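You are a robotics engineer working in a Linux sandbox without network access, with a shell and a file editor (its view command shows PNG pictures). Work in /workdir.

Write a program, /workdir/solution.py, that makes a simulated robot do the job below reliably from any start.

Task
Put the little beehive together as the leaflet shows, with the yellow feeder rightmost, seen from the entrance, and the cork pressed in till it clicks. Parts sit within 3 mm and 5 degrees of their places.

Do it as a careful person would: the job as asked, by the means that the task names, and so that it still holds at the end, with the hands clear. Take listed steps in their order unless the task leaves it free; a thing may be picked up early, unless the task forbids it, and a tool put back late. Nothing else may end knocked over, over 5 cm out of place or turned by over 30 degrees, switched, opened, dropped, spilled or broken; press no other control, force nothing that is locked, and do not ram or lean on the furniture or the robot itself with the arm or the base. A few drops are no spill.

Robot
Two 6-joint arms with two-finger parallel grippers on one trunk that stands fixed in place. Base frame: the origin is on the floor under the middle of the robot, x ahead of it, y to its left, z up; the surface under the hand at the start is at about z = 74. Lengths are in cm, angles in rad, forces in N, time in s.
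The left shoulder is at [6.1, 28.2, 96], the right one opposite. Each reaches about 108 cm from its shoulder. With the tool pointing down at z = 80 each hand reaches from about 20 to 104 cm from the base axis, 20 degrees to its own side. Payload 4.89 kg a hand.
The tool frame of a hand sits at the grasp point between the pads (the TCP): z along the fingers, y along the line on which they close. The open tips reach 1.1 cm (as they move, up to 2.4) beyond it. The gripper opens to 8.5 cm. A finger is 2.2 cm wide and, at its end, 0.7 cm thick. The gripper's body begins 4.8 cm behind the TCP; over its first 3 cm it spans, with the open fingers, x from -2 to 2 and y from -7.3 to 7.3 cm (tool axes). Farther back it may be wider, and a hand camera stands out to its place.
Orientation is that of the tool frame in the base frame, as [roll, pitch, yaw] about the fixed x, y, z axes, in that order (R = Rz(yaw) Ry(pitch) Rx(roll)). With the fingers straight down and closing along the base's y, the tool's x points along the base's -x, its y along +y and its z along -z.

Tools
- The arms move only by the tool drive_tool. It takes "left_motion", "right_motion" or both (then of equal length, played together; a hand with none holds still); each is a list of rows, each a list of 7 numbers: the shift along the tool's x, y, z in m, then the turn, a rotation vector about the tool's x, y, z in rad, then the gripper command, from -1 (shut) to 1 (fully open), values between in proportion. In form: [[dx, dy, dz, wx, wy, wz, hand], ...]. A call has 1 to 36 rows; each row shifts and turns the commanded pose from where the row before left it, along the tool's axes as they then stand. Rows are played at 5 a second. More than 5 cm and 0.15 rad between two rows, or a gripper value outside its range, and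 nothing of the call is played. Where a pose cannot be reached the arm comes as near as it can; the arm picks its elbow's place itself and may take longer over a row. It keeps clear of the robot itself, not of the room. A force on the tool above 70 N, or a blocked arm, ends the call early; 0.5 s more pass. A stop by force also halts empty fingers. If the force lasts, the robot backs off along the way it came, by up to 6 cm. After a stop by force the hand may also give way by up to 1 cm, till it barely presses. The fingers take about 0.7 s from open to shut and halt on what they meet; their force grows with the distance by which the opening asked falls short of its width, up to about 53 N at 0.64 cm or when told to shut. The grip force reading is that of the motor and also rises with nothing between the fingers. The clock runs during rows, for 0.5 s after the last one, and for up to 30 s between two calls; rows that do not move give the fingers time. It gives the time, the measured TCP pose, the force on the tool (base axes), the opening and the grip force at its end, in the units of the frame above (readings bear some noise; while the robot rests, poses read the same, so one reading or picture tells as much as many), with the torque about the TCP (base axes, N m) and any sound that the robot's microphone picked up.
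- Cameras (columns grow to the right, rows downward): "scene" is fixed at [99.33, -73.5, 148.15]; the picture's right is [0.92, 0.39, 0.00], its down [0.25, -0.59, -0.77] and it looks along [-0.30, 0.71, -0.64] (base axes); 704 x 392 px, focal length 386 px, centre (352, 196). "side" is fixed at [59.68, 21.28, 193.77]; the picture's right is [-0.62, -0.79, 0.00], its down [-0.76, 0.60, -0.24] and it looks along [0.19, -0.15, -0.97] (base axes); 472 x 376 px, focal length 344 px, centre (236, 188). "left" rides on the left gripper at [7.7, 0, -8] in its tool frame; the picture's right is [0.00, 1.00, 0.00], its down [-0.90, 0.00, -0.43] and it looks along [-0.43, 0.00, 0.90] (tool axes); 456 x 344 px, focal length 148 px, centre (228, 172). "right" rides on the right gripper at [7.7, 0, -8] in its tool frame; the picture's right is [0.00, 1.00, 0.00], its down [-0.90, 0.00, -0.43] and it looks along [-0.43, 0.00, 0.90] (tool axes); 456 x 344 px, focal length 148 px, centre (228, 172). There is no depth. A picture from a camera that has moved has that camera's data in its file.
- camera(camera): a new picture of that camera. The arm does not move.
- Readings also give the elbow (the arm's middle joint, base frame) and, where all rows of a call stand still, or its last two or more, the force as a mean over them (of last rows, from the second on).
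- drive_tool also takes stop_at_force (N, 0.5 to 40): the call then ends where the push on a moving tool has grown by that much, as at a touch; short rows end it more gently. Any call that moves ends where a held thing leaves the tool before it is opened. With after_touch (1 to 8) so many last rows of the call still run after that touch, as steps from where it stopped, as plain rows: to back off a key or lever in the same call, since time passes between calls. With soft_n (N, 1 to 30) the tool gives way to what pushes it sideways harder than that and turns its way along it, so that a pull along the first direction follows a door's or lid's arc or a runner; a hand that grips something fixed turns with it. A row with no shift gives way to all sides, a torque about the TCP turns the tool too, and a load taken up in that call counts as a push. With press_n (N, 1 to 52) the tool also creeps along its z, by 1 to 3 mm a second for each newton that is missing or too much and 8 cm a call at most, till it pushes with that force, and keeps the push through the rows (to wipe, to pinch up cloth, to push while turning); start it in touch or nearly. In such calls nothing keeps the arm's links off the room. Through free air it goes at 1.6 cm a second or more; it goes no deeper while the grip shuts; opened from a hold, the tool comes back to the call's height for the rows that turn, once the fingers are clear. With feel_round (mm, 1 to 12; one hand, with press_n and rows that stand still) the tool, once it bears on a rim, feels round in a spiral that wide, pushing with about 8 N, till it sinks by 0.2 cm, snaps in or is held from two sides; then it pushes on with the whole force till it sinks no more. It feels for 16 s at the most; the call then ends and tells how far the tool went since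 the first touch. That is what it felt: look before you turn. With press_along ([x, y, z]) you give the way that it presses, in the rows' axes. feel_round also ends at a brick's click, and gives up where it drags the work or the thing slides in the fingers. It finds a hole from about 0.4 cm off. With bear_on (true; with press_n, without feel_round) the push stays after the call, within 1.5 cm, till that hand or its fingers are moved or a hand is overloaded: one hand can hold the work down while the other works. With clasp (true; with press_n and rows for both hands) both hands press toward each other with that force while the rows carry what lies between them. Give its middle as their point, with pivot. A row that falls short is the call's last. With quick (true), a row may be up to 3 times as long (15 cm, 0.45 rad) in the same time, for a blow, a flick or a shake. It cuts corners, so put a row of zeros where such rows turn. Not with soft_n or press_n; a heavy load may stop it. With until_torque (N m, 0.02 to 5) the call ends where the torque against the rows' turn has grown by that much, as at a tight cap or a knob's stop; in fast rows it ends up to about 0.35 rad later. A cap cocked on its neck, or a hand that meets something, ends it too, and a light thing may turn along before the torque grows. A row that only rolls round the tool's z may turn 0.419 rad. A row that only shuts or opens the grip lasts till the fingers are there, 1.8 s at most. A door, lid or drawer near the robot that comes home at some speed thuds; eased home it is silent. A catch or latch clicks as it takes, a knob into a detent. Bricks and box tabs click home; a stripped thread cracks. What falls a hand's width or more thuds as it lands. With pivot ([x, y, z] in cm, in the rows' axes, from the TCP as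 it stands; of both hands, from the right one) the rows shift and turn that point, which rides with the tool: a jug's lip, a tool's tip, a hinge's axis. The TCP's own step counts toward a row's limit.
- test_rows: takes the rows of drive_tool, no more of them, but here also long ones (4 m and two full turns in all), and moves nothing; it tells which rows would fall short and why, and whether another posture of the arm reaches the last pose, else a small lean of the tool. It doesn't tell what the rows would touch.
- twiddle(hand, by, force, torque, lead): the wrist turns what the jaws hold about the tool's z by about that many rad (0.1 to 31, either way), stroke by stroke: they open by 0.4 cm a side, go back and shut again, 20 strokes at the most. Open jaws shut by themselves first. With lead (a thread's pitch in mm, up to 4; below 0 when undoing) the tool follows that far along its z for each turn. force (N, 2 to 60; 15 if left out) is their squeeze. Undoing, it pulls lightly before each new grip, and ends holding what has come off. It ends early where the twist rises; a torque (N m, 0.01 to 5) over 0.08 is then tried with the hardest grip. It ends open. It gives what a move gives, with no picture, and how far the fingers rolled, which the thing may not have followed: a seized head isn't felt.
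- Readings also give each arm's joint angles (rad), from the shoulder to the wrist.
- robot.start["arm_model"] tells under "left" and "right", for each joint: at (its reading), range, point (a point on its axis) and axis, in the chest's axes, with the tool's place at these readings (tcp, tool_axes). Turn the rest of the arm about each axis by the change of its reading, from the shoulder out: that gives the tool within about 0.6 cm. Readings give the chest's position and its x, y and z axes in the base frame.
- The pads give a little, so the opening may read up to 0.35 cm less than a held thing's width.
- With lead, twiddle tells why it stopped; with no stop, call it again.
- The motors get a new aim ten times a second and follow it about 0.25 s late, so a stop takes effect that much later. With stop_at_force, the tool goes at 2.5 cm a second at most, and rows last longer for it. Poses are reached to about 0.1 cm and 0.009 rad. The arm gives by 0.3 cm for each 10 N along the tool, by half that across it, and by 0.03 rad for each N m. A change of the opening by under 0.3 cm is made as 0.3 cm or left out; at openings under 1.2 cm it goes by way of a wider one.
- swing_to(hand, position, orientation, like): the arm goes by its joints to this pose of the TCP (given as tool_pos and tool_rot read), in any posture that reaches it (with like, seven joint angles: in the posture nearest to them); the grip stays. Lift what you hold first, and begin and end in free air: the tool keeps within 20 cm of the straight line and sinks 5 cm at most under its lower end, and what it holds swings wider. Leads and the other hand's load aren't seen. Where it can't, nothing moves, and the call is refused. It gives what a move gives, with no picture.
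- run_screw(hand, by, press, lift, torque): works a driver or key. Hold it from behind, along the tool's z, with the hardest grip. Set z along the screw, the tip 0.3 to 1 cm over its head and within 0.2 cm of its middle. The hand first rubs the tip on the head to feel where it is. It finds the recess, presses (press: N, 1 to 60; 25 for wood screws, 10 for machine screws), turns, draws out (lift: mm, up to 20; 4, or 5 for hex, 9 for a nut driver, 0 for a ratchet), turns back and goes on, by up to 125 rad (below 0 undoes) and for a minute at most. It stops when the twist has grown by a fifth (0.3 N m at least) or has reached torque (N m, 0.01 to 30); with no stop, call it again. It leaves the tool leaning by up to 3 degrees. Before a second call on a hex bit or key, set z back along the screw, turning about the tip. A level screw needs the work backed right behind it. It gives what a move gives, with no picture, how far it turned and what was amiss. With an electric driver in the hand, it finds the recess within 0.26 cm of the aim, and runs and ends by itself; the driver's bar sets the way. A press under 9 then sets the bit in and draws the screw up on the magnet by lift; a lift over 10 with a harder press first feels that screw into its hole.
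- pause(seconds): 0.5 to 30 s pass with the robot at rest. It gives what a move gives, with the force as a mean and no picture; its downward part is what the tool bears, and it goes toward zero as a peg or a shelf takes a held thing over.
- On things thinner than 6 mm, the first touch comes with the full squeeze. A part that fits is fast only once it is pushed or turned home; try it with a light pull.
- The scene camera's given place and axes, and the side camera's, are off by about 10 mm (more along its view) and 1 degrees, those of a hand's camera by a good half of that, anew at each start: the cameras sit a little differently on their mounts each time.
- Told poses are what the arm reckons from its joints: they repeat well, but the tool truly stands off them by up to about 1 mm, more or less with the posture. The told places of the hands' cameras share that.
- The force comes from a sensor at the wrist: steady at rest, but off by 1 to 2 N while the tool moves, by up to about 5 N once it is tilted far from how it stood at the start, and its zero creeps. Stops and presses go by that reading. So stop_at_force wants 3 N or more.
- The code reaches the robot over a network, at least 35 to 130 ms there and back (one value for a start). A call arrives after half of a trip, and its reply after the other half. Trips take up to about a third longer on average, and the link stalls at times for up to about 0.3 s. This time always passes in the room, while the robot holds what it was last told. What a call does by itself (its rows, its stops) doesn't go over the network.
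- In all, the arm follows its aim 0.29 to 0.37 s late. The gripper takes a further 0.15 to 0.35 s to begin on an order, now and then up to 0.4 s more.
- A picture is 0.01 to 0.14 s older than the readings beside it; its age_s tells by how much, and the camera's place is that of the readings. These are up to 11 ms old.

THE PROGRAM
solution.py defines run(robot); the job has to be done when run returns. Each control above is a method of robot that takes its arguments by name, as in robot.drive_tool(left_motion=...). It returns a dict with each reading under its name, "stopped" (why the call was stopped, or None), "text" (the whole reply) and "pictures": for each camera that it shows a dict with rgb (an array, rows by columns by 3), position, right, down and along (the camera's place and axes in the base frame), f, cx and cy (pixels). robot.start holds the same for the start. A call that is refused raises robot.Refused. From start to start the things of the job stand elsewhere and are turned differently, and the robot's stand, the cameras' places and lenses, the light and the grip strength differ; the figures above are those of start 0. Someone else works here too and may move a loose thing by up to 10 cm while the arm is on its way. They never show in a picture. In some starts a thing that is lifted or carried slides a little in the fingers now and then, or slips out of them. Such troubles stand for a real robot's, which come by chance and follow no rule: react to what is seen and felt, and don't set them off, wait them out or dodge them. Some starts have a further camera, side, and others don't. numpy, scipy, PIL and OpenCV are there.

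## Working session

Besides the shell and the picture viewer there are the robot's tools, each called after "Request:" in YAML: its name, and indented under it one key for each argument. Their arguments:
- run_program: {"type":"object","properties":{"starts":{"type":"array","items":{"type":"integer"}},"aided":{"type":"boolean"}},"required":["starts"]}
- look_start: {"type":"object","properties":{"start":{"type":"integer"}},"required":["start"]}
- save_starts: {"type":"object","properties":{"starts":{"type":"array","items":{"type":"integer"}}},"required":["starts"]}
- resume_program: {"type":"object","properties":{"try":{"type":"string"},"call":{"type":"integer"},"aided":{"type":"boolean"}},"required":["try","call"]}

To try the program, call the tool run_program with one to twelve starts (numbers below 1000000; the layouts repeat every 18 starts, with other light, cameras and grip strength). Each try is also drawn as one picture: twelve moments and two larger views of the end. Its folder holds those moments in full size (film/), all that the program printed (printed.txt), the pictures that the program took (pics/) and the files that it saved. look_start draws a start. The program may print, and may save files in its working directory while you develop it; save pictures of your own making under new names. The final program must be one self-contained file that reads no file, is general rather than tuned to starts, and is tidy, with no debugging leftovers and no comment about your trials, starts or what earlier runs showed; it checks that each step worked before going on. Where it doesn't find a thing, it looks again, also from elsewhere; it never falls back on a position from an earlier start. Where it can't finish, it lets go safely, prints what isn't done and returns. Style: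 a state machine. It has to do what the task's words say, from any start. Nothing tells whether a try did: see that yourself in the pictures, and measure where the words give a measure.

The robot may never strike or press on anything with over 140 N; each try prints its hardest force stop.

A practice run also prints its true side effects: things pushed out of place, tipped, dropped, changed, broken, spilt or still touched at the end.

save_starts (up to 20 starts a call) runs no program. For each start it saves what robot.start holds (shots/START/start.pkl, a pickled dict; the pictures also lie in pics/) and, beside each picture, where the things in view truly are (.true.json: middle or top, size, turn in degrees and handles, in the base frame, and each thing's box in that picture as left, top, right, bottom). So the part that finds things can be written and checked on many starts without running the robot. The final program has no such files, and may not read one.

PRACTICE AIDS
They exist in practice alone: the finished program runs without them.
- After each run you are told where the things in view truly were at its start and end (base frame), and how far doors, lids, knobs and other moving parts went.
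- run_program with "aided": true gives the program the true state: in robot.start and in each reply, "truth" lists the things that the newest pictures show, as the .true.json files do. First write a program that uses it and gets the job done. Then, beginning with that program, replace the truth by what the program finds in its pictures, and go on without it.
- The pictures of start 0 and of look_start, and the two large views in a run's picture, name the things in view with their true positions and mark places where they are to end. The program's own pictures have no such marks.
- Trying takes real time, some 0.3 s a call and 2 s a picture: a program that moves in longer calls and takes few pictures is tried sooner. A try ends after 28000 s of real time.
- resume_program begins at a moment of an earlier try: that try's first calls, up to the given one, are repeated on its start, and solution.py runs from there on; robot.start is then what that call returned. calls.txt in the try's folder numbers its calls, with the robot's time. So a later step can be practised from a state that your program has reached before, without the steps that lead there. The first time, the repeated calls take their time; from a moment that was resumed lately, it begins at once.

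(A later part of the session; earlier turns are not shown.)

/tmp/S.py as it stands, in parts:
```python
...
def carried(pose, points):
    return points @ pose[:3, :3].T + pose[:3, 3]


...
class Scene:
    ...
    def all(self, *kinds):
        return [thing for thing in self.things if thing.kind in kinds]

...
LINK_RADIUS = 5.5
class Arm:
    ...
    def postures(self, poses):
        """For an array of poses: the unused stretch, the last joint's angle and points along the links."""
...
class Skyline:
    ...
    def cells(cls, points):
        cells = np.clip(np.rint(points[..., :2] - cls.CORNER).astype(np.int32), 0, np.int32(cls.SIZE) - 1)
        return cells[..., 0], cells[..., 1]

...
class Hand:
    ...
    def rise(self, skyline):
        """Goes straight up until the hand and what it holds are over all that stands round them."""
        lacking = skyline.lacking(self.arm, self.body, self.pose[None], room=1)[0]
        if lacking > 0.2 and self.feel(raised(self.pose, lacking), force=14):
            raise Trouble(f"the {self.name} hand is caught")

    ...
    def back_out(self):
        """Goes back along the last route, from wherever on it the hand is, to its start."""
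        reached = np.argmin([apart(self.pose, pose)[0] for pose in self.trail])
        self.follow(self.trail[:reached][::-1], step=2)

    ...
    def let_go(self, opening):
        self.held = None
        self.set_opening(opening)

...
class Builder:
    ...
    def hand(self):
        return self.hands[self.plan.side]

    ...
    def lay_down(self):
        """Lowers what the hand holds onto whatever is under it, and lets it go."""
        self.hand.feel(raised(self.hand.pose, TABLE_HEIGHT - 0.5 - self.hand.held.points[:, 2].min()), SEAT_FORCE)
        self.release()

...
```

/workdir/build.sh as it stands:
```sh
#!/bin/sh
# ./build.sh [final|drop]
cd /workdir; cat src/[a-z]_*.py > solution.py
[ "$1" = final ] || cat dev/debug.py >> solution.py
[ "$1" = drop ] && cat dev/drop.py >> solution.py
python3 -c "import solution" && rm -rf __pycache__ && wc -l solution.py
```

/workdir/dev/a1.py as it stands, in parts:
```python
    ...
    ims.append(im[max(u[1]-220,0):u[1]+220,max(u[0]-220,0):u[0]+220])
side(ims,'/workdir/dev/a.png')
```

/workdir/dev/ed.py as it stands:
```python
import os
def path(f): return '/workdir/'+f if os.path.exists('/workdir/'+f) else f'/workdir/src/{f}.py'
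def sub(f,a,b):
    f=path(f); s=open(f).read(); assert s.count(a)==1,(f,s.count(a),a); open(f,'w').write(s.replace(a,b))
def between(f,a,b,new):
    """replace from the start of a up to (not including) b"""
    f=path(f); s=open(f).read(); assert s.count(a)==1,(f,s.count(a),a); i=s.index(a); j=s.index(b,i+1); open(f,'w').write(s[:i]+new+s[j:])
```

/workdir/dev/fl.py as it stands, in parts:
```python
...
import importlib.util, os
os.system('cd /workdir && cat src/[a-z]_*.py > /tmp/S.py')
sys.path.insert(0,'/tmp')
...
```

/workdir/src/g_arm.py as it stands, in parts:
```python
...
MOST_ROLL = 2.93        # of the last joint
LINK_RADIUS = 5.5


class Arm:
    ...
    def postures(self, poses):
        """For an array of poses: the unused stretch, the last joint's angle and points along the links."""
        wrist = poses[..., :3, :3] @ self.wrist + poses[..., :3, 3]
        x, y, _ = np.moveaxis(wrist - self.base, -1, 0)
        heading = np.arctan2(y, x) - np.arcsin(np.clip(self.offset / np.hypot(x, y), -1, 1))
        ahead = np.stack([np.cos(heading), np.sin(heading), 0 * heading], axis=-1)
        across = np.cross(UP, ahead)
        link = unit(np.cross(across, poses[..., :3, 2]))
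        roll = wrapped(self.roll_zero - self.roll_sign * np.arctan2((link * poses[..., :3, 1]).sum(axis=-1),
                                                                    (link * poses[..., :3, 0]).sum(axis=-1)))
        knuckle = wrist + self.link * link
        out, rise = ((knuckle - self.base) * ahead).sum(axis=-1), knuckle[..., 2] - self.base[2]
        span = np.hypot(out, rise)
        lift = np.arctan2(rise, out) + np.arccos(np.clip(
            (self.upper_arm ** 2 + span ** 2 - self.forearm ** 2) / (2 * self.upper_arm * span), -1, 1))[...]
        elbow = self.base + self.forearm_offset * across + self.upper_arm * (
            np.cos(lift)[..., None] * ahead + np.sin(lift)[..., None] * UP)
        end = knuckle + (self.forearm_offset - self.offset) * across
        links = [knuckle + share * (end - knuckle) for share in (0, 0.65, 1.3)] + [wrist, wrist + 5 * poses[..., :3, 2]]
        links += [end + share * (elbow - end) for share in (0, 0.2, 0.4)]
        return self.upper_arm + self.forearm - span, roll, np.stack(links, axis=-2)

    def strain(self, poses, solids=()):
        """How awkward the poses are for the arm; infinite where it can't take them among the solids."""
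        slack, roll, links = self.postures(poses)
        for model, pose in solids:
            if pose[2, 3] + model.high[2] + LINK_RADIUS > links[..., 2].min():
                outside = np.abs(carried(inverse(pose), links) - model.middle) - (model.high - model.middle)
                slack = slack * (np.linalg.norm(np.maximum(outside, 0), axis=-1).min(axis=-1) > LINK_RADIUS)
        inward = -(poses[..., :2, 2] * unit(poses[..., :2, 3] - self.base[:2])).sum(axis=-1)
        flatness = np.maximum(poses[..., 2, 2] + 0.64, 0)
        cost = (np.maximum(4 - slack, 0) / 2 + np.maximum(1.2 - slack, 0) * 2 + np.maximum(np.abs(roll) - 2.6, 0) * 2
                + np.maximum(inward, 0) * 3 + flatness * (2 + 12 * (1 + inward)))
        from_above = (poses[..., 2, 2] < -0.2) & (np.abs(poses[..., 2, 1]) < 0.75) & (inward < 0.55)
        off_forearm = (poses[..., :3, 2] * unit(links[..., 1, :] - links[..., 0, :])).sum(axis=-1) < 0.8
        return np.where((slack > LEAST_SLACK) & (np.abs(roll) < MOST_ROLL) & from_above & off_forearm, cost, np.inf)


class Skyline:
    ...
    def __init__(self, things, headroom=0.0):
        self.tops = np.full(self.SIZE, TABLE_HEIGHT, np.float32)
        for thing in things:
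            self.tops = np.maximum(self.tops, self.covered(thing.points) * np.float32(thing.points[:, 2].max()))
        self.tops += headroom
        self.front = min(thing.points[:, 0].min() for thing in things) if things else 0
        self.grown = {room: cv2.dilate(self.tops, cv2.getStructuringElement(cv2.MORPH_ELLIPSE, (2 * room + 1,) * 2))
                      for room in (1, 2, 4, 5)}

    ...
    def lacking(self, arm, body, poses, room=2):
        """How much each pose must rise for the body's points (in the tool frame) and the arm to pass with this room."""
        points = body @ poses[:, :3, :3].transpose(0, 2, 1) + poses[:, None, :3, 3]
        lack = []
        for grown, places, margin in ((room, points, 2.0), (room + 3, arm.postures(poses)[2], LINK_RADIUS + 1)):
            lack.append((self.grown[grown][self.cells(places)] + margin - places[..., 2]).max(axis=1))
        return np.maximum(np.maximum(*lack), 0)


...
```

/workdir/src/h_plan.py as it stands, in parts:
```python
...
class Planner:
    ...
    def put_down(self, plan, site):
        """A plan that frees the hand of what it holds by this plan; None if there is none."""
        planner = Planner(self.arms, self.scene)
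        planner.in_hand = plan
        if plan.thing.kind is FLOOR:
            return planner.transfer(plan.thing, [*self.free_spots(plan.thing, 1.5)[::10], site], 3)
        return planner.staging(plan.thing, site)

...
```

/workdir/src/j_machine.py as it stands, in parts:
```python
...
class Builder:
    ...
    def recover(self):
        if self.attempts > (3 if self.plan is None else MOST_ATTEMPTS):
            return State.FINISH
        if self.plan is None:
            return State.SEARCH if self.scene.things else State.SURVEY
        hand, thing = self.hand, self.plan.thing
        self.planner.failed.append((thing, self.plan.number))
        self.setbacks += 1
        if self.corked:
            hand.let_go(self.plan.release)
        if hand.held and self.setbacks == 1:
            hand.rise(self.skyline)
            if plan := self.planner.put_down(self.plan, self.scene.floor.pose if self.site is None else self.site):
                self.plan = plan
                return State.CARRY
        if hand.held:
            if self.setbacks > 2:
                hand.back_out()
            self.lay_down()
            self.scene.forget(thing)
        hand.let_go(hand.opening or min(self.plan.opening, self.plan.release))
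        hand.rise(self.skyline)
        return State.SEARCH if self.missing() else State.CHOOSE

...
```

```bash
cd /workdir; grep -n "LINK_RADIUS\|\.grown\|postures(" src/*.py | cut -c1-140; python3 - <<'EOF'
import sys; sys.path.insert(0,'/workdir/dev')
from ed import *
sub('g_arm',"LINK_RADIUS = 5.5\n","LINK_RADII = np.array([5.5] * 4 + [7.2] * 5)    # of the arm round its points: first the wrist's, then the forearm's\n")
sub('g_arm',"""        links = [knuckle + share * (end - knuckle) for share in (0, 0.65, 1.3)] + [wrist, wrist + 5 * poses[..., :3, 2]]
        links += [end + share * (elbow - end) for share in (0, 0.2, 0.4)]
""","""        links = [knuckle, knuckle + 0.55 * (end - knuckle), wrist, wrist + 5 * poses[..., :3, 2]]
        links += [end + share * (elbow - end) for share in (0, 0.12, 0.24, 0.36, 0.5)]
""")
sub('g_arm',"model.high[2] + LINK_RADIUS > links[..., 2].min():","model.high[2] + LINK_RADII.max() > links[..., 2].min():")
sub('g_arm',"(np.linalg.norm(np.maximum(outside, 0), axis=-1).min(axis=-1) > LINK_RADIUS)","(np.linalg.norm(np.maximum(outside, 0), axis=-1) > LINK_RADII).all(axis=-1)")
sub('g_arm',"for room in (1, 2, 4, 5)}","for room in (1, 2, 4, 5, 6, 7)}")
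sub('g_arm',"""        lack = []
        for grown, places, margin in ((room, points, 2.0), (room + 3, arm.postures(poses)[2], LINK_RADIUS + 1)):
            lack.append((self.grown[grown][self.cells(places)] + margin - places[..., 2]).max(axis=1))
        return np.maximum(np.maximum(*lack), 0)
""","""        links, lack = arm.postures(poses)[2], 0
        for wider, places, margin in ((0, points, 2.0), (3, links, LINK_RADII + 0.7), (5, links, LINK_RADII - 2)):
            tops = self.grown[room + wider][self.cells(places)]
            lack = np.maximum(lack, (tops + margin - places[..., 2]).max(axis=1))
        return lack
""")
sub('h_plan',"""        planner.in_hand = plan
""","""        planner.in_hand, planner.awkward = plan, self.awkward + [carried(plan.goal, plan.thing.kind.model.middle)]
""")
sub('j_machine',"""            if self.setbacks > 2:
                hand.back_out()
            self.lay_down()
""","""            if self.setbacks == 3:
                hand.back_out()
            if self.setbacks <= 3:
                self.lay_down()
""")
sub('j_machine',"""                if hand.held:
                    self.lay_down()
                hand.rise(self.skyline)
""","""                if hand.held:
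                    self.lay_down()
            with contextlib.suppress(Trouble):
                hand.let_go(hand.opening or self.plan.release)
                hand.rise(self.skyline)
""")
EOF
cat dev/p1.py
```

```text
src/f_search.py:173:        middles[:, 2] = np.clip(middles[:, 2], TABLE_HEIGHT - below, skyline.grown[1][skyline.cells(middles)] - below)
src/g_arm.py:7:LINK_RADIUS = 5.5
src/g_arm.py:30:    def postures(self, poses):
src/g_arm.py:54:        slack, roll, links = self.postures(poses)
src/g_arm.py:56:            if pose[2, 3] + model.high[2] + LINK_RADIUS > links[..., 2].min():
src/g_arm.py:58:                slack = slack * (np.linalg.norm(np.maximum(outside, 0), axis=-1).min(axis=-1) > LINK_RADIUS)
src/g_arm.py:78:        self.grown = {room: cv2.dilate(self.tops, cv2.getStructuringElement(cv2.MORPH_ELLIPSE, (2 * room + 1,) * 2))
src/g_arm.py:96:        for grown, places, margin in ((room, points, 2.0), (room + 3, arm.postures(poses)[2], LINK_RADIUS + 1)):
src/g_arm.py:97:            lack.append((self.grown[grown][self.cells(places)] + margin - places[..., 2]).max(axis=1))
src/g_arm.py:121:    least_slack = min(room * LEAST_SLACK / 4, arm.postures(start[None])[0][0] - 0.05)
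src/g_arm.py:133:        if np.abs(np.unwrap(arm.postures(poses)[1])).max() < MOST_ROLL + 0.08:
src/g_arm.py:137:            if arm.postures(poses)[0].min() > least_slack:
src/h_plan.py:140:            rolls = arm.postures(np.array([thing.pose, *goals])[:, None] @ places)[1]
src/j_machine.py:294:            stations.insert(0, np.r_[last[:2], min(last[2], self.skyline.grown[2][Skyline.cells(last)])])
"""rehearse all layouts from recorded surveys"""
from fl import *
import re,time,multiprocessing as mp
def scene_of(run):
    sc=Scene()
    for l in open(f'/workdir/runs/{run}/trace.txt'):
        if l.startswith('== '): break
        m=re.match(r'(?:   |  FOUND )([a-z ]+) \[([^\]]*)\]',l)
        if m and m[1] in KINDS:
            p=np.array(m[2].split(),float); sc.things.append(Thing(KINDS[m[1]],shift(*p[:3])@turn(*np.radians(p[3:]))))
    sc.outline_surface(); return sc
def work(run):
    n=int(run[9:]); sc=scene_of(run); st=pickle.load(open(f'/workdir/shots/{n%18}/start.pkl','rb'))
    pl=Planner([Arm(st,h) for h in HANDS],sc); t0=time.time(); site=pl.site()
    return f'{run} L{n%18} things {len(sc.things)} moved {apart(site,sc.floor.pose)[0]:.0f} cost {pl.rehearse(site):.0f} t{time.time()-t0:.0f}'
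if __name__=='__main__':
    runs=[f'026_start{n}' for n in range(72,84)]+[f'013_start{n}' for n in range(48,54)]
    with mp.Pool(2) as P:
        for r in P.imap(work,runs): print(r,flush=True)
```

```bash
cd /workdir/dev && export OMP_NUM_THREADS=1 OPENBLAS_NUM_THREADS=1 && python3 p1.py > /tmp/p_new.txt 2>&1; cat /tmp/p_new.txt
```

```text
026_start72 L0 things 18 moved 0 cost 30 t31
026_start73 L1 things 18 moved 10 cost 18 t33
026_start74 L2 things 18 moved 0 cost 20 t7
026_start75 L3 things 18 moved 0 cost 31 t113
026_start76 L4 things 18 moved 27 cost 26 t213
026_start77 L5 things 18 moved 16 cost 30 t46
026_start78 L6 things 18 moved 5 cost 15 t36
026_start79 L7 things 18 moved 0 cost 42 t67
026_start80 L8 things 18 moved 0 cost 24 t7
026_start81 L9 things 18 moved 0 cost 29 t8
026_start82 L10 things 18 moved 0 cost 22 t8
026_start83 L11 things 18 moved 0 cost 27 t10
013_start48 L12 things 18 moved 0 cost 28 t8
013_start49 L13 things 18 moved 5 cost 21 t107
013_start50 L14 things 18 moved 7 cost 26 t41
013_start51 L15 things 18 moved 7 cost 22 t114
013_start52 L16 things 18 moved 7 cost 22 t37
013_start53 L17 things 18 moved 10 cost 23 t38
```

```bash
cd /workdir/dev && export OMP_NUM_THREADS=1 OPENBLAS_NUM_THREADS=1 && mkdir -p /tmp/old && sed "s#os.system('cd /workdir && cat src/\[a-z\]_\*.py > /tmp/S.py')#os.system('cp /tmp/final_v2.py /tmp/S.py')#" fl.py > /tmp/old/fl.py && cp p1.py /tmp/old/ && cd /tmp/old && grep -n "os.system" fl.py && python3 p1.py > /tmp/p_old.txt 2>&1; paste <(cut -d' ' -f2,5- /tmp/p_old.txt) <(cut -d' ' -f5- /tmp/p_new.txt)
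```

```text
5:os.system('cp /tmp/final_v2.py /tmp/S.py')
L0 moved 12 cost 20 t31	moved 0 cost 30 t31
L1 moved 10 cost 18 t32	moved 10 cost 18 t33
L2 moved 0 cost 20 t7	moved 0 cost 20 t7
L3 moved 0 cost 31 t105	moved 0 cost 31 t113
L4 moved 27 cost 26 t208	moved 27 cost 26 t213
L5 moved 16 cost 30 t43	moved 16 cost 30 t46
L6 moved 5 cost 15 t38	moved 5 cost 15 t36
L7 moved 0 cost 42 t66	moved 0 cost 42 t67
L8 moved 0 cost 24 t7	moved 0 cost 24 t7
L9 moved 0 cost 29 t7	moved 0 cost 29 t8
L10 moved 0 cost 22 t7	moved 0 cost 22 t8
L11 moved 0 cost 27 t9	moved 0 cost 27 t10
L12 moved 0 cost 28 t8	moved 0 cost 28 t8
L13 moved 5 cost 21 t99	moved 5 cost 21 t107
L14 moved 7 cost 26 t37	moved 7 cost 26 t41
L15 moved 7 cost 22 t107	moved 7 cost 22 t114
L16 moved 7 cost 22 t35	moved 7 cost 22 t37
L17 moved 10 cost 23 t39	moved 10 cost 23 t38
```

```bash
cd /workdir && cat dev/drop.py && ./build.sh drop; cp -r src /tmp/src_ctx12a
```

```text
_DROP.update({BLOCK: 0.25, DEEP_BOX: 0.12, DEEP_FRAME: 0.12, FEEDER: 0.15, EXCLUDER: 0.15, SHALLOW_BOX: 0.15, SHALLOW_FRAME: 0.15, COVER: 0.2, CORK: 0.3, ROOF: 0.2})
2488 solution.py
```

Request:
run_program:
  starts: [159,160,161,162,163,164,165,166,167,168,169,170]
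  aided: true

```text
start 159: the program ran to its end; ended at 2030 s after 747 calls; force stops 0; side effects: none; picture: runs/039_start159/film.png
truly, at the start (base frame, cm): hive floor middle [86.9, -0.3, 75.9], turned -170.0 degrees; entrance block middle [73.0, 5.7, 75.0], turned 61.0 degrees; deep hive box middle [107.6, 41.8, 79.8], turned 30.0 degrees; deep frame middle [68.3, 38.7, 80.5], turned -19.0 degrees; deep frame middle [76.4, 35.9, 80.5], turned -19.0 degrees; deep frame middle [80.5, 34.5, 80.5], turned -19.0 degrees; frame feeder middle [72.4, 37.3, 80.5], turned -19.0 degrees; queen excluder middle [72.0, 18.4, 75.5], turned -1.0 degrees; shallow hive box middle [94.1, -45.6, 78.2], turned 104.0 degrees; shallow frame middle [66.8, -36.5, 78.9], turned 0.0 degrees; shallow frame middle [74.2, -46.5, 77.3], turned 107.0 degrees; shallow frame middle [99.0, -20.8, 77.3], turned 121.0 degrees; shallow frame middle [79.7, -36.5, 78.9], turned 0.0 degrees; inner cover middle [96.3, 19.6, 75.5], turned 8.0 degrees; hive roof middle [74.5, -19.5, 76.7], turned 0.0 degrees; cork bung middle [65.7, -0.2, 75.1], turned -93.0 degrees
truly, at the end (base frame, cm): hive floor middle [78.4, 0.0, 75.9], turned -90.0 degrees; entrance block middle [73.5, 0.0, 76.2], turned 90.0 degrees; deep hive box middle [79.9, 0.1, 83.0], turned 90.0 degrees; deep frame middle [80.0, 5.3, 83.1], turned -90.0 degrees; deep frame middle [79.9, 1.8, 83.1], turned -90.0 degrees; deep frame middle [79.9, -1.7, 83.1], turned -90.0 degrees; frame feeder middle [79.9, -5.2, 83.1], turned -90.0 degrees; queen excluder middle [80.0, 0.0, 89.8], turned -90.0 degrees; shallow hive box middle [80.0, 0.0, 94.9], turned 90.0 degrees; shallow frame middle [80.0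, -1.7, 95.0], turned 90.0 degrees; shallow frame middle [79.9, 1.7, 95.0], turned 90.0 degrees; shallow frame middle [79.9, 5.3, 95.0], turned 90.0 degrees; shallow frame middle [80.0, -5.2, 95.0], turned 90.0 degrees; inner cover middle [80.0, 0.0, 100.1], turned -89.0 degrees; hive roof middle [80.7, -30.4, 76.8], turned 73.0 degrees; cork bung middle [80.0, 0.0, 99.9], turned -90.0 degrees
 up [-0.45  0.01 -0.89] err [ 0.02 -0.14 -0.04] yaw 2.0 tilt 153.3/155
#549 drag roof to [ 87. -23.  79.] up [-0.4  0.  -0.9] cost 19
#563 found roof [ 80.8 -30.5  76.9] up [-0.43  0.01 -0.9 ] err [ 0.07 -0.08  0.06] yaw 2.6 tilt 154.4/155
#563 drag roof to [ 87. -23.  79.] up [-0.4  0.  -0.9] cost 19
#577 found roof [ 80.8 -30.5  76.9] up [ 0.43 -0.01 -0.9 ] err [ 0.06 -0.06  0.06] yaw 2.2 tilt 154.7/155
#577 drag roof to [ 87. -23.  79.] up [ 0.4 -0.  -0.9] cost 19
#591 found roof [ 80.8 -30.5  76.9] up [-0.43  0.   -0.9 ] err [ 0.06 -0.09  0.08] yaw 1.7 tilt 154.6/155
#591 drag roof to [ 87. -23.  79.] up [-0.4  0.  -0.9] cost 19
#605 found roof [ 80.8 -30.5  76.9] up [-0.43  0.01 -0.9 ] err [ 0.06 -0.08  0.07] yaw 1.9 tilt 154.6/155
#605 drag roof to [ 87. -23.  79.] up [-0.4  0.  -0.9] cost 19
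#619 found roof [ 80.7 -30.6  76.8] up [-0.44  0.01 -0.9 ] err [ 0.02 -0.16 -0.01] yaw 2.2 tilt 153.7/155
#619 drag roof to [ 87. -23.  79.] up [-0.4  0.  -0.9] cost 19
#633 found roof [ 80.7 -30.5  76.9] up [-0.43  0.01 -0.9 ] err [ 0.05 -0.08  0.08] yaw 1.9 tilt 154.6/155
#633 drag roof to [ 87. -23.  79.] up [-0.4  0.  -0.9] cost 19
#647 found roof [ 80.8 -30.5  76.9] up [-0.43  0.01 -0.9 ] err [ 0.08 -0.07  0.06] yaw 2.0 tilt 154.7/155
#647 drag roof to [ 87. -23.  79.] up [-0.4  0.  -0.9] cost 19
#661 found roof [ 80.8 -30.5  76.9] up [-0.43  0.   -0.9 ] err [ 0.07 -0.07  0.08] yaw 1.6 tilt 154.6/155
#661 drag roof to [ 87. -23.  79.] up [-0.4  0.  -0.9] cost 19
#675 found roof [ 80.8 -30.5  76.9] up [-0.43  0.01 -0.9 ] err [ 0.06 -0.08  0.08] yaw 2.7 tilt 154.7/155
#675 drag roof to [ 87. -23.  79.] up [-0.4  0.  -0.9] cost 19
#689 found roof [ 80.8 -30.5  76.9] up [-0.43  0.   -0.9 ] err [ 0.06 -0.07  0.06] yaw 1.7 tilt 154.6/155
#689 drag roof to [ 87. -23.  79.] up [-0.4  0.  -0.9] cost 19
#703 found roof [ 80.7 -30.5  76.8] up [-0.44  0.01 -0.9 ] err [ 0.03 -0.15  0.02] yaw 2.4 tilt 153.9/155
#703 drag roof to [ 87. -23.  79.] up [-0.4  0.  -0.9] cost 19
#717 found roof [ 80.8 -30.5  76.9] up [ 0.43 -0.01 -0.9 ] err [ 0.06 -0.07  0.07] yaw 2.1 tilt 154.6/155
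#717 drag roof to [ 87. -23.  79.] up [ 0.4 -0.  -0.9] cost 19
#731 found roof [ 80.7 -30.6  76.8] up [-0.45  0.   -0.89] err [ 0.02 -0.15 -0.04] yaw 1.7 tilt 153.3/155
#731 drag roof to [ 87. -23.  79.] up [-0.4  0.  -0.9] cost 19
#745 found roof [ 80.8 -30.5  76.9] up [ 0.43 -0.01 -0.9 ] err [ 0.07 -0.06  0.07] yaw 2.1 tilt 154.6/155
Not done (the roof left the fingers): roof
calls 747 real 3269

start 160: the program ran to its end; ended at 742 s after 417 calls; force stops 0; side effects: none; picture: runs/039_start160/film.png
truly, at the start (base frame, cm): hive floor middle [87.0, -4.2, 75.9], turned -91.0 degrees; entrance block middle [70.0, -7.3, 75.0], turned 17.0 degrees; deep hive box middle [99.2, 31.6, 79.8], turned 171.0 degrees; deep frame middle [66.4, 34.8, 80.5], turned -14.0 degrees; deep frame middle [74.8, 32.8, 80.5], turned -14.0 degrees; deep frame middle [79.0, 31.8, 80.5], turned -14.0 degrees; frame feeder middle [70.6, 33.8, 80.5], turned -14.0 degrees; queen excluder middle [72.7, 14.4, 75.5], turned 8.0 degrees; shallow hive box middle [96.0, -50.6, 78.2], turned -102.0 degrees; shallow frame middle [66.3, -47.6, 78.9], turned 9.0 degrees; shallow frame middle [70.5, -46.9, 78.9], turned 9.0 degrees; shallow frame middle [96.1, -23.4, 77.3], turned -178.0 degrees; shallow frame middle [79.0, -45.5, 78.9], turned 9.0 degrees; inner cover middle [94.0, 14.0, 75.5], turned 0.0 degrees; hive roof middle [76.8, -25.0, 76.7], turned 5.0 degrees; cork bung middle [70.0, -2.2, 75.1], turned 109.0 degrees
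truly, at the end (base frame, cm): hive floor middle [87.0, -4.2, 75.9], turned -91.0 degrees; entrance block middle [82.1, -4.1, 76.2], turned 89.0 degrees; deep hive box middle [88.5, -4.2, 83.0], turned 89.0 degrees; deep frame middle [88.5, -2.5, 83.1], turned -91.0 degrees; deep frame middle [88.5, -6.0, 83.1], turned -91.0 degrees; deep frame middle [88.7, 1.1, 83.1], turned -91.0 degrees; frame feeder middle [88.4, -9.4, 83.1], turned -91.0 degrees; queen excluder middle [88.6, -4.2, 89.8], turned -91.0 degrees; shallow hive box middle [88.6, -4.2, 94.9], turned -91.0 degrees; shallow frame middle [88.6, -2.4, 95.0], turned 89.0 degrees; shallow frame middle [88.5, -6.0, 95.0], turned 89.0 degrees; shallow frame middle [88.5, -9.5, 95.0], turned 89.0 degrees; shallow frame middle [88.6, 1.1, 95.0], turned 89.0 degrees; inner cover middle [88.6, -4.2, 100.1], turned 89.0 degrees; hive roof middle [88.6, -4.2, 103.7], turned -91.0 degrees; cork bung middle [88.6, -4.2, 99.9], turned 108.0 degrees
#152 DROP feeder in grasp at [70.25, 32.49, 88.81]
#154 grasp TROUBLE Trouble('the feeder left the fingers')
#166 found feeder [70.6 33.8 80.5] up [-0.   -0.01  1.  ] err [-0.02  0.09  0.03] yaw 0.3 tilt 0.5/0
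The hive is built.
calls 417 real 1113

start 161: the program ran to its end; ended at 3408 s after 1037 calls; force stops 0; side effects: bh shallow2 on the floor; picture: runs/039_start161/film.png
truly, at the start (base frame, cm): hive floor middle [82.4, -0.4, 75.9], turned -88.0 degrees; entrance block middle [97.9, 6.5, 75.0], turned 64.0 degrees; deep hive box middle [93.7, 41.9, 79.8], turned 19.0 degrees; deep frame middle [65.4, 35.2, 80.5], turned 3.0 degrees; deep frame middle [73.9, 35.7, 80.5], turned 3.0 degrees; deep frame middle [78.2, 36.0, 80.5], turned 3.0 degrees; frame feeder middle [69.7, 35.5, 80.5], turned 3.0 degrees; queen excluder middle [73.0, 19.6, 75.5], turned 3.0 degrees; shallow hive box middle [97.9, -24.5, 78.2], turned -85.0 degrees; shallow frame middle [66.4, -35.4, 78.9], turned -2.0 degrees; shallow frame middle [70.7, -35.6, 78.9], turned -2.0 degrees; shallow frame middle [74.9, -35.8, 78.9], turned -2.0 degrees; shallow frame middle [87.9, -41.7, 77.3], turned 133.0 degrees; inner cover middle [107.3, 19.2, 75.5], turned 4.0 degrees; hive roof middle [77.2, -19.7, 76.7], turned 1.0 degrees; cork bung middle [68.5, -6.2, 75.1], turned -128.0 degrees
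truly, at the end (base frame, cm): hive floor middle [74.0, 1.4, 75.9], turned -180.0 degrees; entrance block middle [73.9, 6.4, 76.2], turned 0.0 degrees; deep hive box middle [73.9, -0.2, 83.0], turned 0.0 degrees; deep frame middle [72.1, -0.2, 83.1], turned 0.0 degrees; deep frame middle [79.2, -0.1, 83.1], turned 0.0 degrees; deep frame middle [75.6, -0.2, 83.1], turned 0.0 degrees; frame feeder middle [68.7, -0.2, 83.1], turned 0.0 degrees; queen excluder middle [74.2, -0.8, 90.1], turned 2.0 degrees; shallow hive box middle [74.3, -0.7, 95.2], turned -178.0 degrees; shallow frame middle [76.1, -0.6, 95.3], turned 2.0 degrees; shallow frame middle [72.6, -0.7, 95.3], turned 2.0 degrees; shallow frame middle [27.0, 9.8, 0.9], turned 40.0 degrees; shallow frame middle [79.6, -0.4, 95.3], turned -178.0 degrees; inner cover middle [107.3, 19.2, 75.5], turned 4.0 degrees; hive roof middle [77.2, -19.7, 76.7], turned 1.0 degrees; cork bung middle [90.0, 18.0, 75.1], turned -97.0 degrees
#183 DROP feeder in seat at [68.87, -0.04, 101.26]
#185 seat TROUBLE Trouble('the feeder left the fingers')
#195 found feeder [69.   0.  83.2] up [-0. -0.  1.] err [0.18 0.12 0.09] yaw 0.3 tilt 0.1/0
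#230 DROP shallow box in carry at [79.16, -3.17, 101.4]
#310 seat TROUBLE Trouble("the shallow box doesn't go into its place")
#314 set_down TROUBLE Trouble('something is in the way of the shallow box')
#326 found shallow box [ 99.9 -25.7  78.3] up [ 0. -0.  1.] err [0.1  0.06 0.06] yaw -0.1 tilt 0.1/0
#356 check TROUBLE Trouble("the shallow box doesn't sit in its place")
#418 DROP shallow frame in carry at [71.51, -9.41, 109.36]
#420 carry TROUBLE Trouble('the shallow frame left the fingers')
#520 found shallow frame [70.3 -8.5 92.6] up [-0.99  0.12  0.04] err [-5.77 -7.94 -2.65] yaw 10.9 tilt 88.0/2
#520 turn shallow frame to [ 98. -26.  79.] up [0.  1.  0.2] cost 7
#626 found shallow frame [75.1 -8.7 93.4] up [-0.95  0.23 -0.22] err [-1.02 -8.1  -1.86] yaw 70.4 tilt 102.8/2
#626 turn shallow frame to [101. -23.  79.] up [0.  1.  0.2] cost 10
#727 found shallow frame [69.7 -9.5 93.7] up [-1.   -0.02  0.04] err [-6.38 -8.88 -1.56] yaw 3.8 tilt 87.9/2
#727 turn shallow frame to [104. -23.  79.] up [0.  1.  0.2] cost 7
#831 found shallow frame [71.9 -8.1 90.6] up [-0.88  0.02 -0.48] err [-4.25 -7.46 -4.69] yaw -86.6 tilt 118.7/2
#958 found shallow frame [113.2  -1.   80.3] up [0.   0.99 0.1 ] err [ 33.63  -0.64 -14.99] yaw 87.2 tilt 84.2/2
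#1035 found shallow frame [110.7  -3.3  79.8] up [-0.36  0.28 -0.89] err [ 31.13  -2.87 -15.47] yaw 28.8 tilt 153.1/2
Not done (no grasp and no way were found for the next part): shallow frame, inner cover, cork, roof
calls 1037 real 4787

start 162: the program ran to its end; ended at 1451 s after 596 calls; force stops 0; side effects: none; picture: runs/039_start162/film.png
truly, at the start (base frame, cm): hive floor middle [81.9, 9.7, 75.9], turned -85.0 degrees; entrance block middle [99.5, 5.3, 75.0], turned 68.0 degrees; deep hive box middle [96.0, 53.5, 79.8], turned 87.0 degrees; deep frame middle [68.6, 49.2, 80.5], turned -8.0 degrees; deep frame middle [77.2, 48.0, 80.5], turned -8.0 degrees; deep frame middle [81.4, 47.4, 80.5], turned -8.0 degrees; frame feeder middle [72.9, 48.6, 80.5], turned -8.0 degrees; queen excluder middle [72.3, 30.8, 75.5], turned 0.0 degrees; shallow hive box middle [94.8, -31.6, 78.2], turned 112.0 degrees; shallow frame middle [67.0, -32.8, 78.9], turned 12.0 degrees; shallow frame middle [71.2, -31.9, 78.9], turned 12.0 degrees; shallow frame middle [75.5, -31.0, 78.9], turned 12.0 degrees; shallow frame middle [95.6, -13.3, 77.3], turned 45.0 degrees; inner cover middle [93.3, 28.4, 75.5], turned -2.0 degrees; hive roof middle [72.4, -13.3, 76.7], turned 5.0 degrees; cork bung middle [89.0, -3.9, 75.1], turned 4.0 degrees
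truly, at the end (base frame, cm): hive floor middle [81.9, 9.6, 75.9], turned -84.0 degrees; entrance block middle [77.0, 9.1, 76.2], turned 96.0 degrees; deep hive box middle [83.4, 9.8, 83.0], turned 96.0 degrees; deep frame middle [82.8, 15.0, 83.1], turned -84.0 degrees; deep frame middle [83.2, 11.6, 83.1], turned -84.0 degrees; deep frame middle [83.6, 8.1, 83.1], turned -84.0 degrees; frame feeder middle [83.9, 4.6, 83.1], turned -84.0 degrees; queen excluder middle [83.5, 9.7, 89.8], turned -84.0 degrees; shallow hive box middle [83.5, 9.6, 94.9], turned 96.0 degrees; shallow frame middle [84.0, 4.5, 95.0], turned -84.0 degrees; shallow frame middle [83.0, 14.9, 95.0], turned 96.0 degrees; shallow frame middle [83.3, 11.5, 95.0], turned 96.0 degrees; shallow frame middle [83.6, 8.0, 95.0], turned 96.0 degrees; inner cover middle [83.5, 9.7, 100.1], turned 96.0 degrees; hive roof middle [83.5, 9.7, 103.7], turned 96.0 degrees; cork bung middle [83.5, 9.7, 99.9], turned -12.0 degrees
#62 found deep box [102.9  58.6  79.7] up [ 0. -0.  1.] err [-0.15  0.06 -0.07] yaw 0.4 tilt 0.2/0
#137 DROP deep frame in grasp at [81.34, 46.8, 90.98]
#139 grasp TROUBLE Trouble('the deep frame left the fingers')
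#148 found deep frame [81.5 47.4 80.1] up [-0.01 -0.01  1.  ] err [-0.01 -0.01 -0.41] yaw -0.1 tilt 1.0/0
#216 DROP queen excluder in carry at [76.2, 16.99, 94.65]
#218 carry TROUBLE Trouble('the left arm fell short of its pose')
#222 set_down TROUBLE Trouble('the queen excluder left the fingers')
#231 found queen excluder [69.5 30.3 75.4] up [ 0.   -0.01  1.  ] err [-0.14  0.04 -0.1 ] yaw -0.1 tilt 0.4/0
#295 DROP shallow frame in carry at [74.91, -14.16, 103.73]
#297 carry TROUBLE Trouble('the shallow frame left the fingers')
#313 found shallow frame [ 94.1 -26.7  74.9] up [1.   0.02 0.03] err [-0.01 -0.03  0.  ] yaw -1.3 tilt 88.4/89
#383 drag shallow frame to [ 93. -21.  75.] up [1. 0. 0.] cost 18
#398 found shallow frame [ 94.4 -18.1  74.8] up [-1.   -0.02  0.05] err [ 0.01 -0.03 -0.12] yaw -1.7 tilt 86.9/89
#398 drag shallow frame to [ 92. -17.  75.] up [-1.  -0.   0.1] cost 17
#419 found shallow frame [ 92.9 -14.   74.8] up [1.   0.03 0.04] err [ 0.06 -0.04 -0.12] yaw -1.9 tilt 87.9/89
#419 drag shallow frame to [ 89. -20.  75.] up [1. 0. 0.] cost 13
#435 found shallow frame [ 89.9 -17.4  75. ] up [1.   0.02 0.01] err [-0.05 -0.03  0.12] yaw -0.8 tilt 89.4/89
#435 turn shallow frame to [101. -25.  79.] up [ 0.  -1.   0.2] cost 8
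#454 turn shallow frame to [72. 26. 74.] up [0. 0. 1.] cost 5
The hive is built.
calls 596 real 2793

start 163: the program ran to its end; ended at 738 s after 410 calls; force stops 0; side effects: none; picture: runs/039_start163/film.png
truly, at the start (base frame, cm): hive floor middle [84.3, -0.5, 75.9], turned -93.0 degrees; entrance block middle [64.3, -1.4, 75.0], turned -119.0 degrees; deep hive box middle [99.0, 42.8, 79.8], turned -18.0 degrees; deep frame middle [66.4, 41.4, 80.5], turned -8.0 degrees; deep frame middle [74.9, 40.2, 80.5], turned -8.0 degrees; deep frame middle [79.2, 39.6, 80.5], turned -8.0 degrees; frame feeder middle [70.7, 40.8, 80.5], turned -8.0 degrees; queen excluder middle [74.0, 23.7, 75.5], turned -5.0 degrees; shallow hive box middle [96.4, -43.1, 78.2], turned -94.0 degrees; shallow frame middle [64.2, -41.7, 77.3], turned -5.0 degrees; shallow frame middle [92.1, -19.7, 77.3], turned 28.0 degrees; shallow frame middle [77.1, -40.2, 78.9], turned -12.0 degrees; shallow frame middle [101.3, -9.7, 77.3], turned 168.0 degrees; inner cover middle [96.5, 21.6, 75.5], turned 28.0 degrees; hive roof middle [74.0, -20.8, 76.7], turned 3.0 degrees; cork bung middle [66.5, 12.5, 75.1], turned 102.0 degrees
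truly, at the end (base frame, cm): hive floor middle [77.6, 0.5, 75.9], turned 105.0 degrees; entrance block middle [82.3, 1.8, 76.2], turned -75.0 degrees; deep hive box middle [76.1, 0.2, 83.0], turned -75.0 degrees; deep frame middle [75.6, 1.8, 83.1], turned -75.0 degrees; deep frame middle [77.3, -4.9, 83.1], turned -75.0 degrees; deep frame middle [76.5, -1.5, 83.1], turned -76.0 degrees; frame feeder middle [74.8, 5.2, 83.1], turned -76.0 degrees; queen excluder middle [76.0, 0.0, 89.8], turned -75.0 degrees; shallow hive box middle [76.0, 0.0, 94.9], turned -75.0 degrees; shallow frame middle [75.5, 1.7, 95.0], turned 105.0 degrees; shallow frame middle [76.5, -1.7, 95.0], turned 105.0 degrees; shallow frame middle [77.3, -5.0, 95.0], turned -75.0 degrees; shallow frame middle [74.6, 5.1, 95.0], turned 105.0 degrees; inner cover middle [76.0, 0.0, 100.1], turned -75.0 degrees; hive roof middle [76.0, 0.0, 103.7], turned -75.0 degrees; cork bung middle [76.0, 0.0, 99.9], turned 93.0 degrees
#354 grasp TROUBLE Trouble("the cork wasn't between the fingers")
The hive is built.
calls 410 real 1034

start 164: the program ran to its end; ended at 1079 s after 457 calls; force stops 0; side effects: none; picture: runs/039_start164/film.png
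truly, at the start (base frame, cm): hive floor middle [80.5, 5.4, 75.9], turned 84.0 degrees; entrance block middle [63.2, -0.9, 75.0], turned -89.0 degrees; deep hive box middle [101.1, 49.0, 79.8], turned 103.0 degrees; deep frame middle [70.6, 43.7, 80.5], turned -20.0 degrees; deep frame middle [78.7, 40.8, 80.5], turned -20.0 degrees; deep frame middle [82.7, 39.3, 80.5], turned -20.0 degrees; frame feeder middle [74.6, 42.2, 80.5], turned -20.0 degrees; queen excluder middle [73.3, 24.0, 75.5], turned 0.0 degrees; shallow hive box middle [97.1, -35.0, 78.2], turned -151.0 degrees; shallow frame middle [68.1, -31.9, 78.9], turned -10.0 degrees; shallow frame middle [72.4, -32.6, 78.9], turned -10.0 degrees; shallow frame middle [76.6, -33.4, 78.9], turned -10.0 degrees; shallow frame middle [93.2, -16.9, 77.3], turned 144.0 degrees; inner cover middle [105.0, 18.4, 75.5], turned 2.0 degrees; hive roof middle [72.7, -14.8, 76.7], turned 3.0 degrees; cork bung middle [65.0, 12.0, 75.1], turned 175.0 degrees
truly, at the end (base frame, cm): hive floor middle [80.5, 5.4, 75.9], turned 84.0 degrees; entrance block middle [93.9, 32.0, 74.6], turned 14.0 degrees; deep hive box middle [101.1, 49.0, 79.8], turned 103.0 degrees; deep frame middle [70.6, 43.7, 80.5], turned -20.0 degrees; deep frame middle [78.7, 40.8, 80.5], turned -20.0 degrees; deep frame middle [82.7, 39.3, 80.5], turned -20.0 degrees; frame feeder middle [74.6, 42.2, 80.5], turned -20.0 degrees; queen excluder middle [73.3, 24.0, 75.5], turned 0.0 degrees; shallow hive box middle [97.1, -35.0, 78.2], turned -151.0 degrees; shallow frame middle [68.1, -31.9, 78.9], turned -10.0 degrees; shallow frame middle [72.4, -32.6, 78.9], turned -10.0 degrees; shallow frame middle [76.6, -33.4, 78.9], turned -10.0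 degrees; shallow frame middle [93.2, -16.9, 77.3], turned 144.0 degrees; inner cover middle [105.0, 18.4, 75.5], turned 2.0 degrees; hive roof middle [72.7, -14.8, 76.7], turned 3.0 degrees; cork bung middle [65.0, 12.0, 75.1], turned 175.0 degrees
#34 DROP entrance block in carry at [84.23, 4.15, 83.32]
#36 carry TROUBLE Trouble('the entrance block left the fingers')
#45 found entrance block [83.3  6.4 75.8] up [ 0.02 -1.   -0.03] err [-0.06 -0.08  0.04] yaw -1.3 tilt 91.5/90
#45 turn entrance block to [94. 31. 75.] up [ 0. -1.  0.] cost 12
#62 turn entrance block to [94. 31. 75.] up [ 0. -1.  0.] cost 11
#80 turn entrance block to [94. 31. 75.] up [ 0. -1.  0.] cost 16
#97 turn entrance block to [94. 31. 75.] up [ 0. -1.  0.] cost 21
#115 turn entrance block to [94. 31. 75.] up [ 0. -1.  0.] cost 26
#133 turn entrance block to [94. 31. 75.] up [ 0. -1.  0.] cost 31
#151 turn entrance block to [94. 31. 75.] up [ 0. -1.  0.] cost 36
#169 turn entrance block to [94. 31. 75.] up [ 0. -1.  0.] cost 41
#187 turn entrance block to [94. 31. 75.] up [ 0. -1.  0.] cost 46
#204 turn entrance block to [94. 31. 75.] up [ 0. -1.  0.] cost 51
#222 turn entrance block to [94. 31. 75.] up [ 0. -1.  0.] cost 56
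#240 turn entrance block to [94. 31. 75.] up [ 0. -1.  0.] cost 61
#258 turn entrance block to [94. 31. 75.] up [ 0. -1.  0.] cost 66
#276 turn entrance block to [94. 31. 75.] up [ 0. -1.  0.] cost 71
#293 turn entrance block to [94. 31. 75.] up [ 0. -1.  0.] cost 76
#311 turn entrance block to [94. 31. 75.] up [ 0. -1.  0.] cost 81
#329 turn entrance block to [94. 31. 75.] up [ 0. -1.  0.] cost 86
#347 turn entrance block to [94. 31. 75.] up [ 0. -1.  0.] cost 91
#365 turn entrance block to [94. 31. 75.] up [ 0. -1.  0.] cost 96
#383 turn entrance block to [94. 31. 75.] up [ 0. -1.  0.] cost 101
#401 turn entrance block to [94. 31. 75.] up [ 0. -1.  0.] cost 106
#419 turn entrance block to [94. 31. 75.] up [ 0. -1.  0.] cost 111
#436 turn entrance block to [94. 31. 75.] up [ 0. -1.  0.] cost 116
Not done (the entrance block left the fingers): entrance block, deep box, deep frame, deep frame, deep frame, feeder, queen excluder, shallow box, shallow frame, shallow frame, shallow frame, shallow frame, inner cover, cork, roof
calls 457 real 2029

start 165: the program ran to its end; ended at 971 s after 463 calls; force stops 0; side effects: none; picture: runs/039_start165/film.png
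truly, at the start (base frame, cm): hive floor middle [83.5, 0.0, 75.9], turned -90.0 degrees; entrance block middle [66.0, 7.7, 75.0], turned -170.0 degrees; deep hive box middle [99.3, 41.4, 79.8], turned 26.0 degrees; deep frame middle [70.3, 38.5, 80.5], turned -9.0 degrees; deep frame middle [78.7, 37.1, 80.5], turned -9.0 degrees; deep frame middle [83.0, 36.5, 80.5], turned -9.0 degrees; frame feeder middle [74.5, 37.8, 80.5], turned -9.0 degrees; queen excluder middle [74.9, 19.6, 75.5], turned 7.0 degrees; shallow hive box middle [94.9, -39.8, 78.2], turned 117.0 degrees; shallow frame middle [69.3, -45.7, 77.3], turned -100.0 degrees; shallow frame middle [62.4, -26.7, 77.3], turned 177.0 degrees; shallow frame middle [98.1, -15.9, 77.3], turned -157.0 degrees; shallow frame middle [79.8, -36.5, 78.9], turned 0.0 degrees; inner cover middle [105.5, 11.6, 75.5], turned -162.0 degrees; hive roof middle [74.5, -19.5, 76.7], turned 0.0 degrees; cork bung middle [90.7, -16.2, 75.1], turned 48.0 degrees
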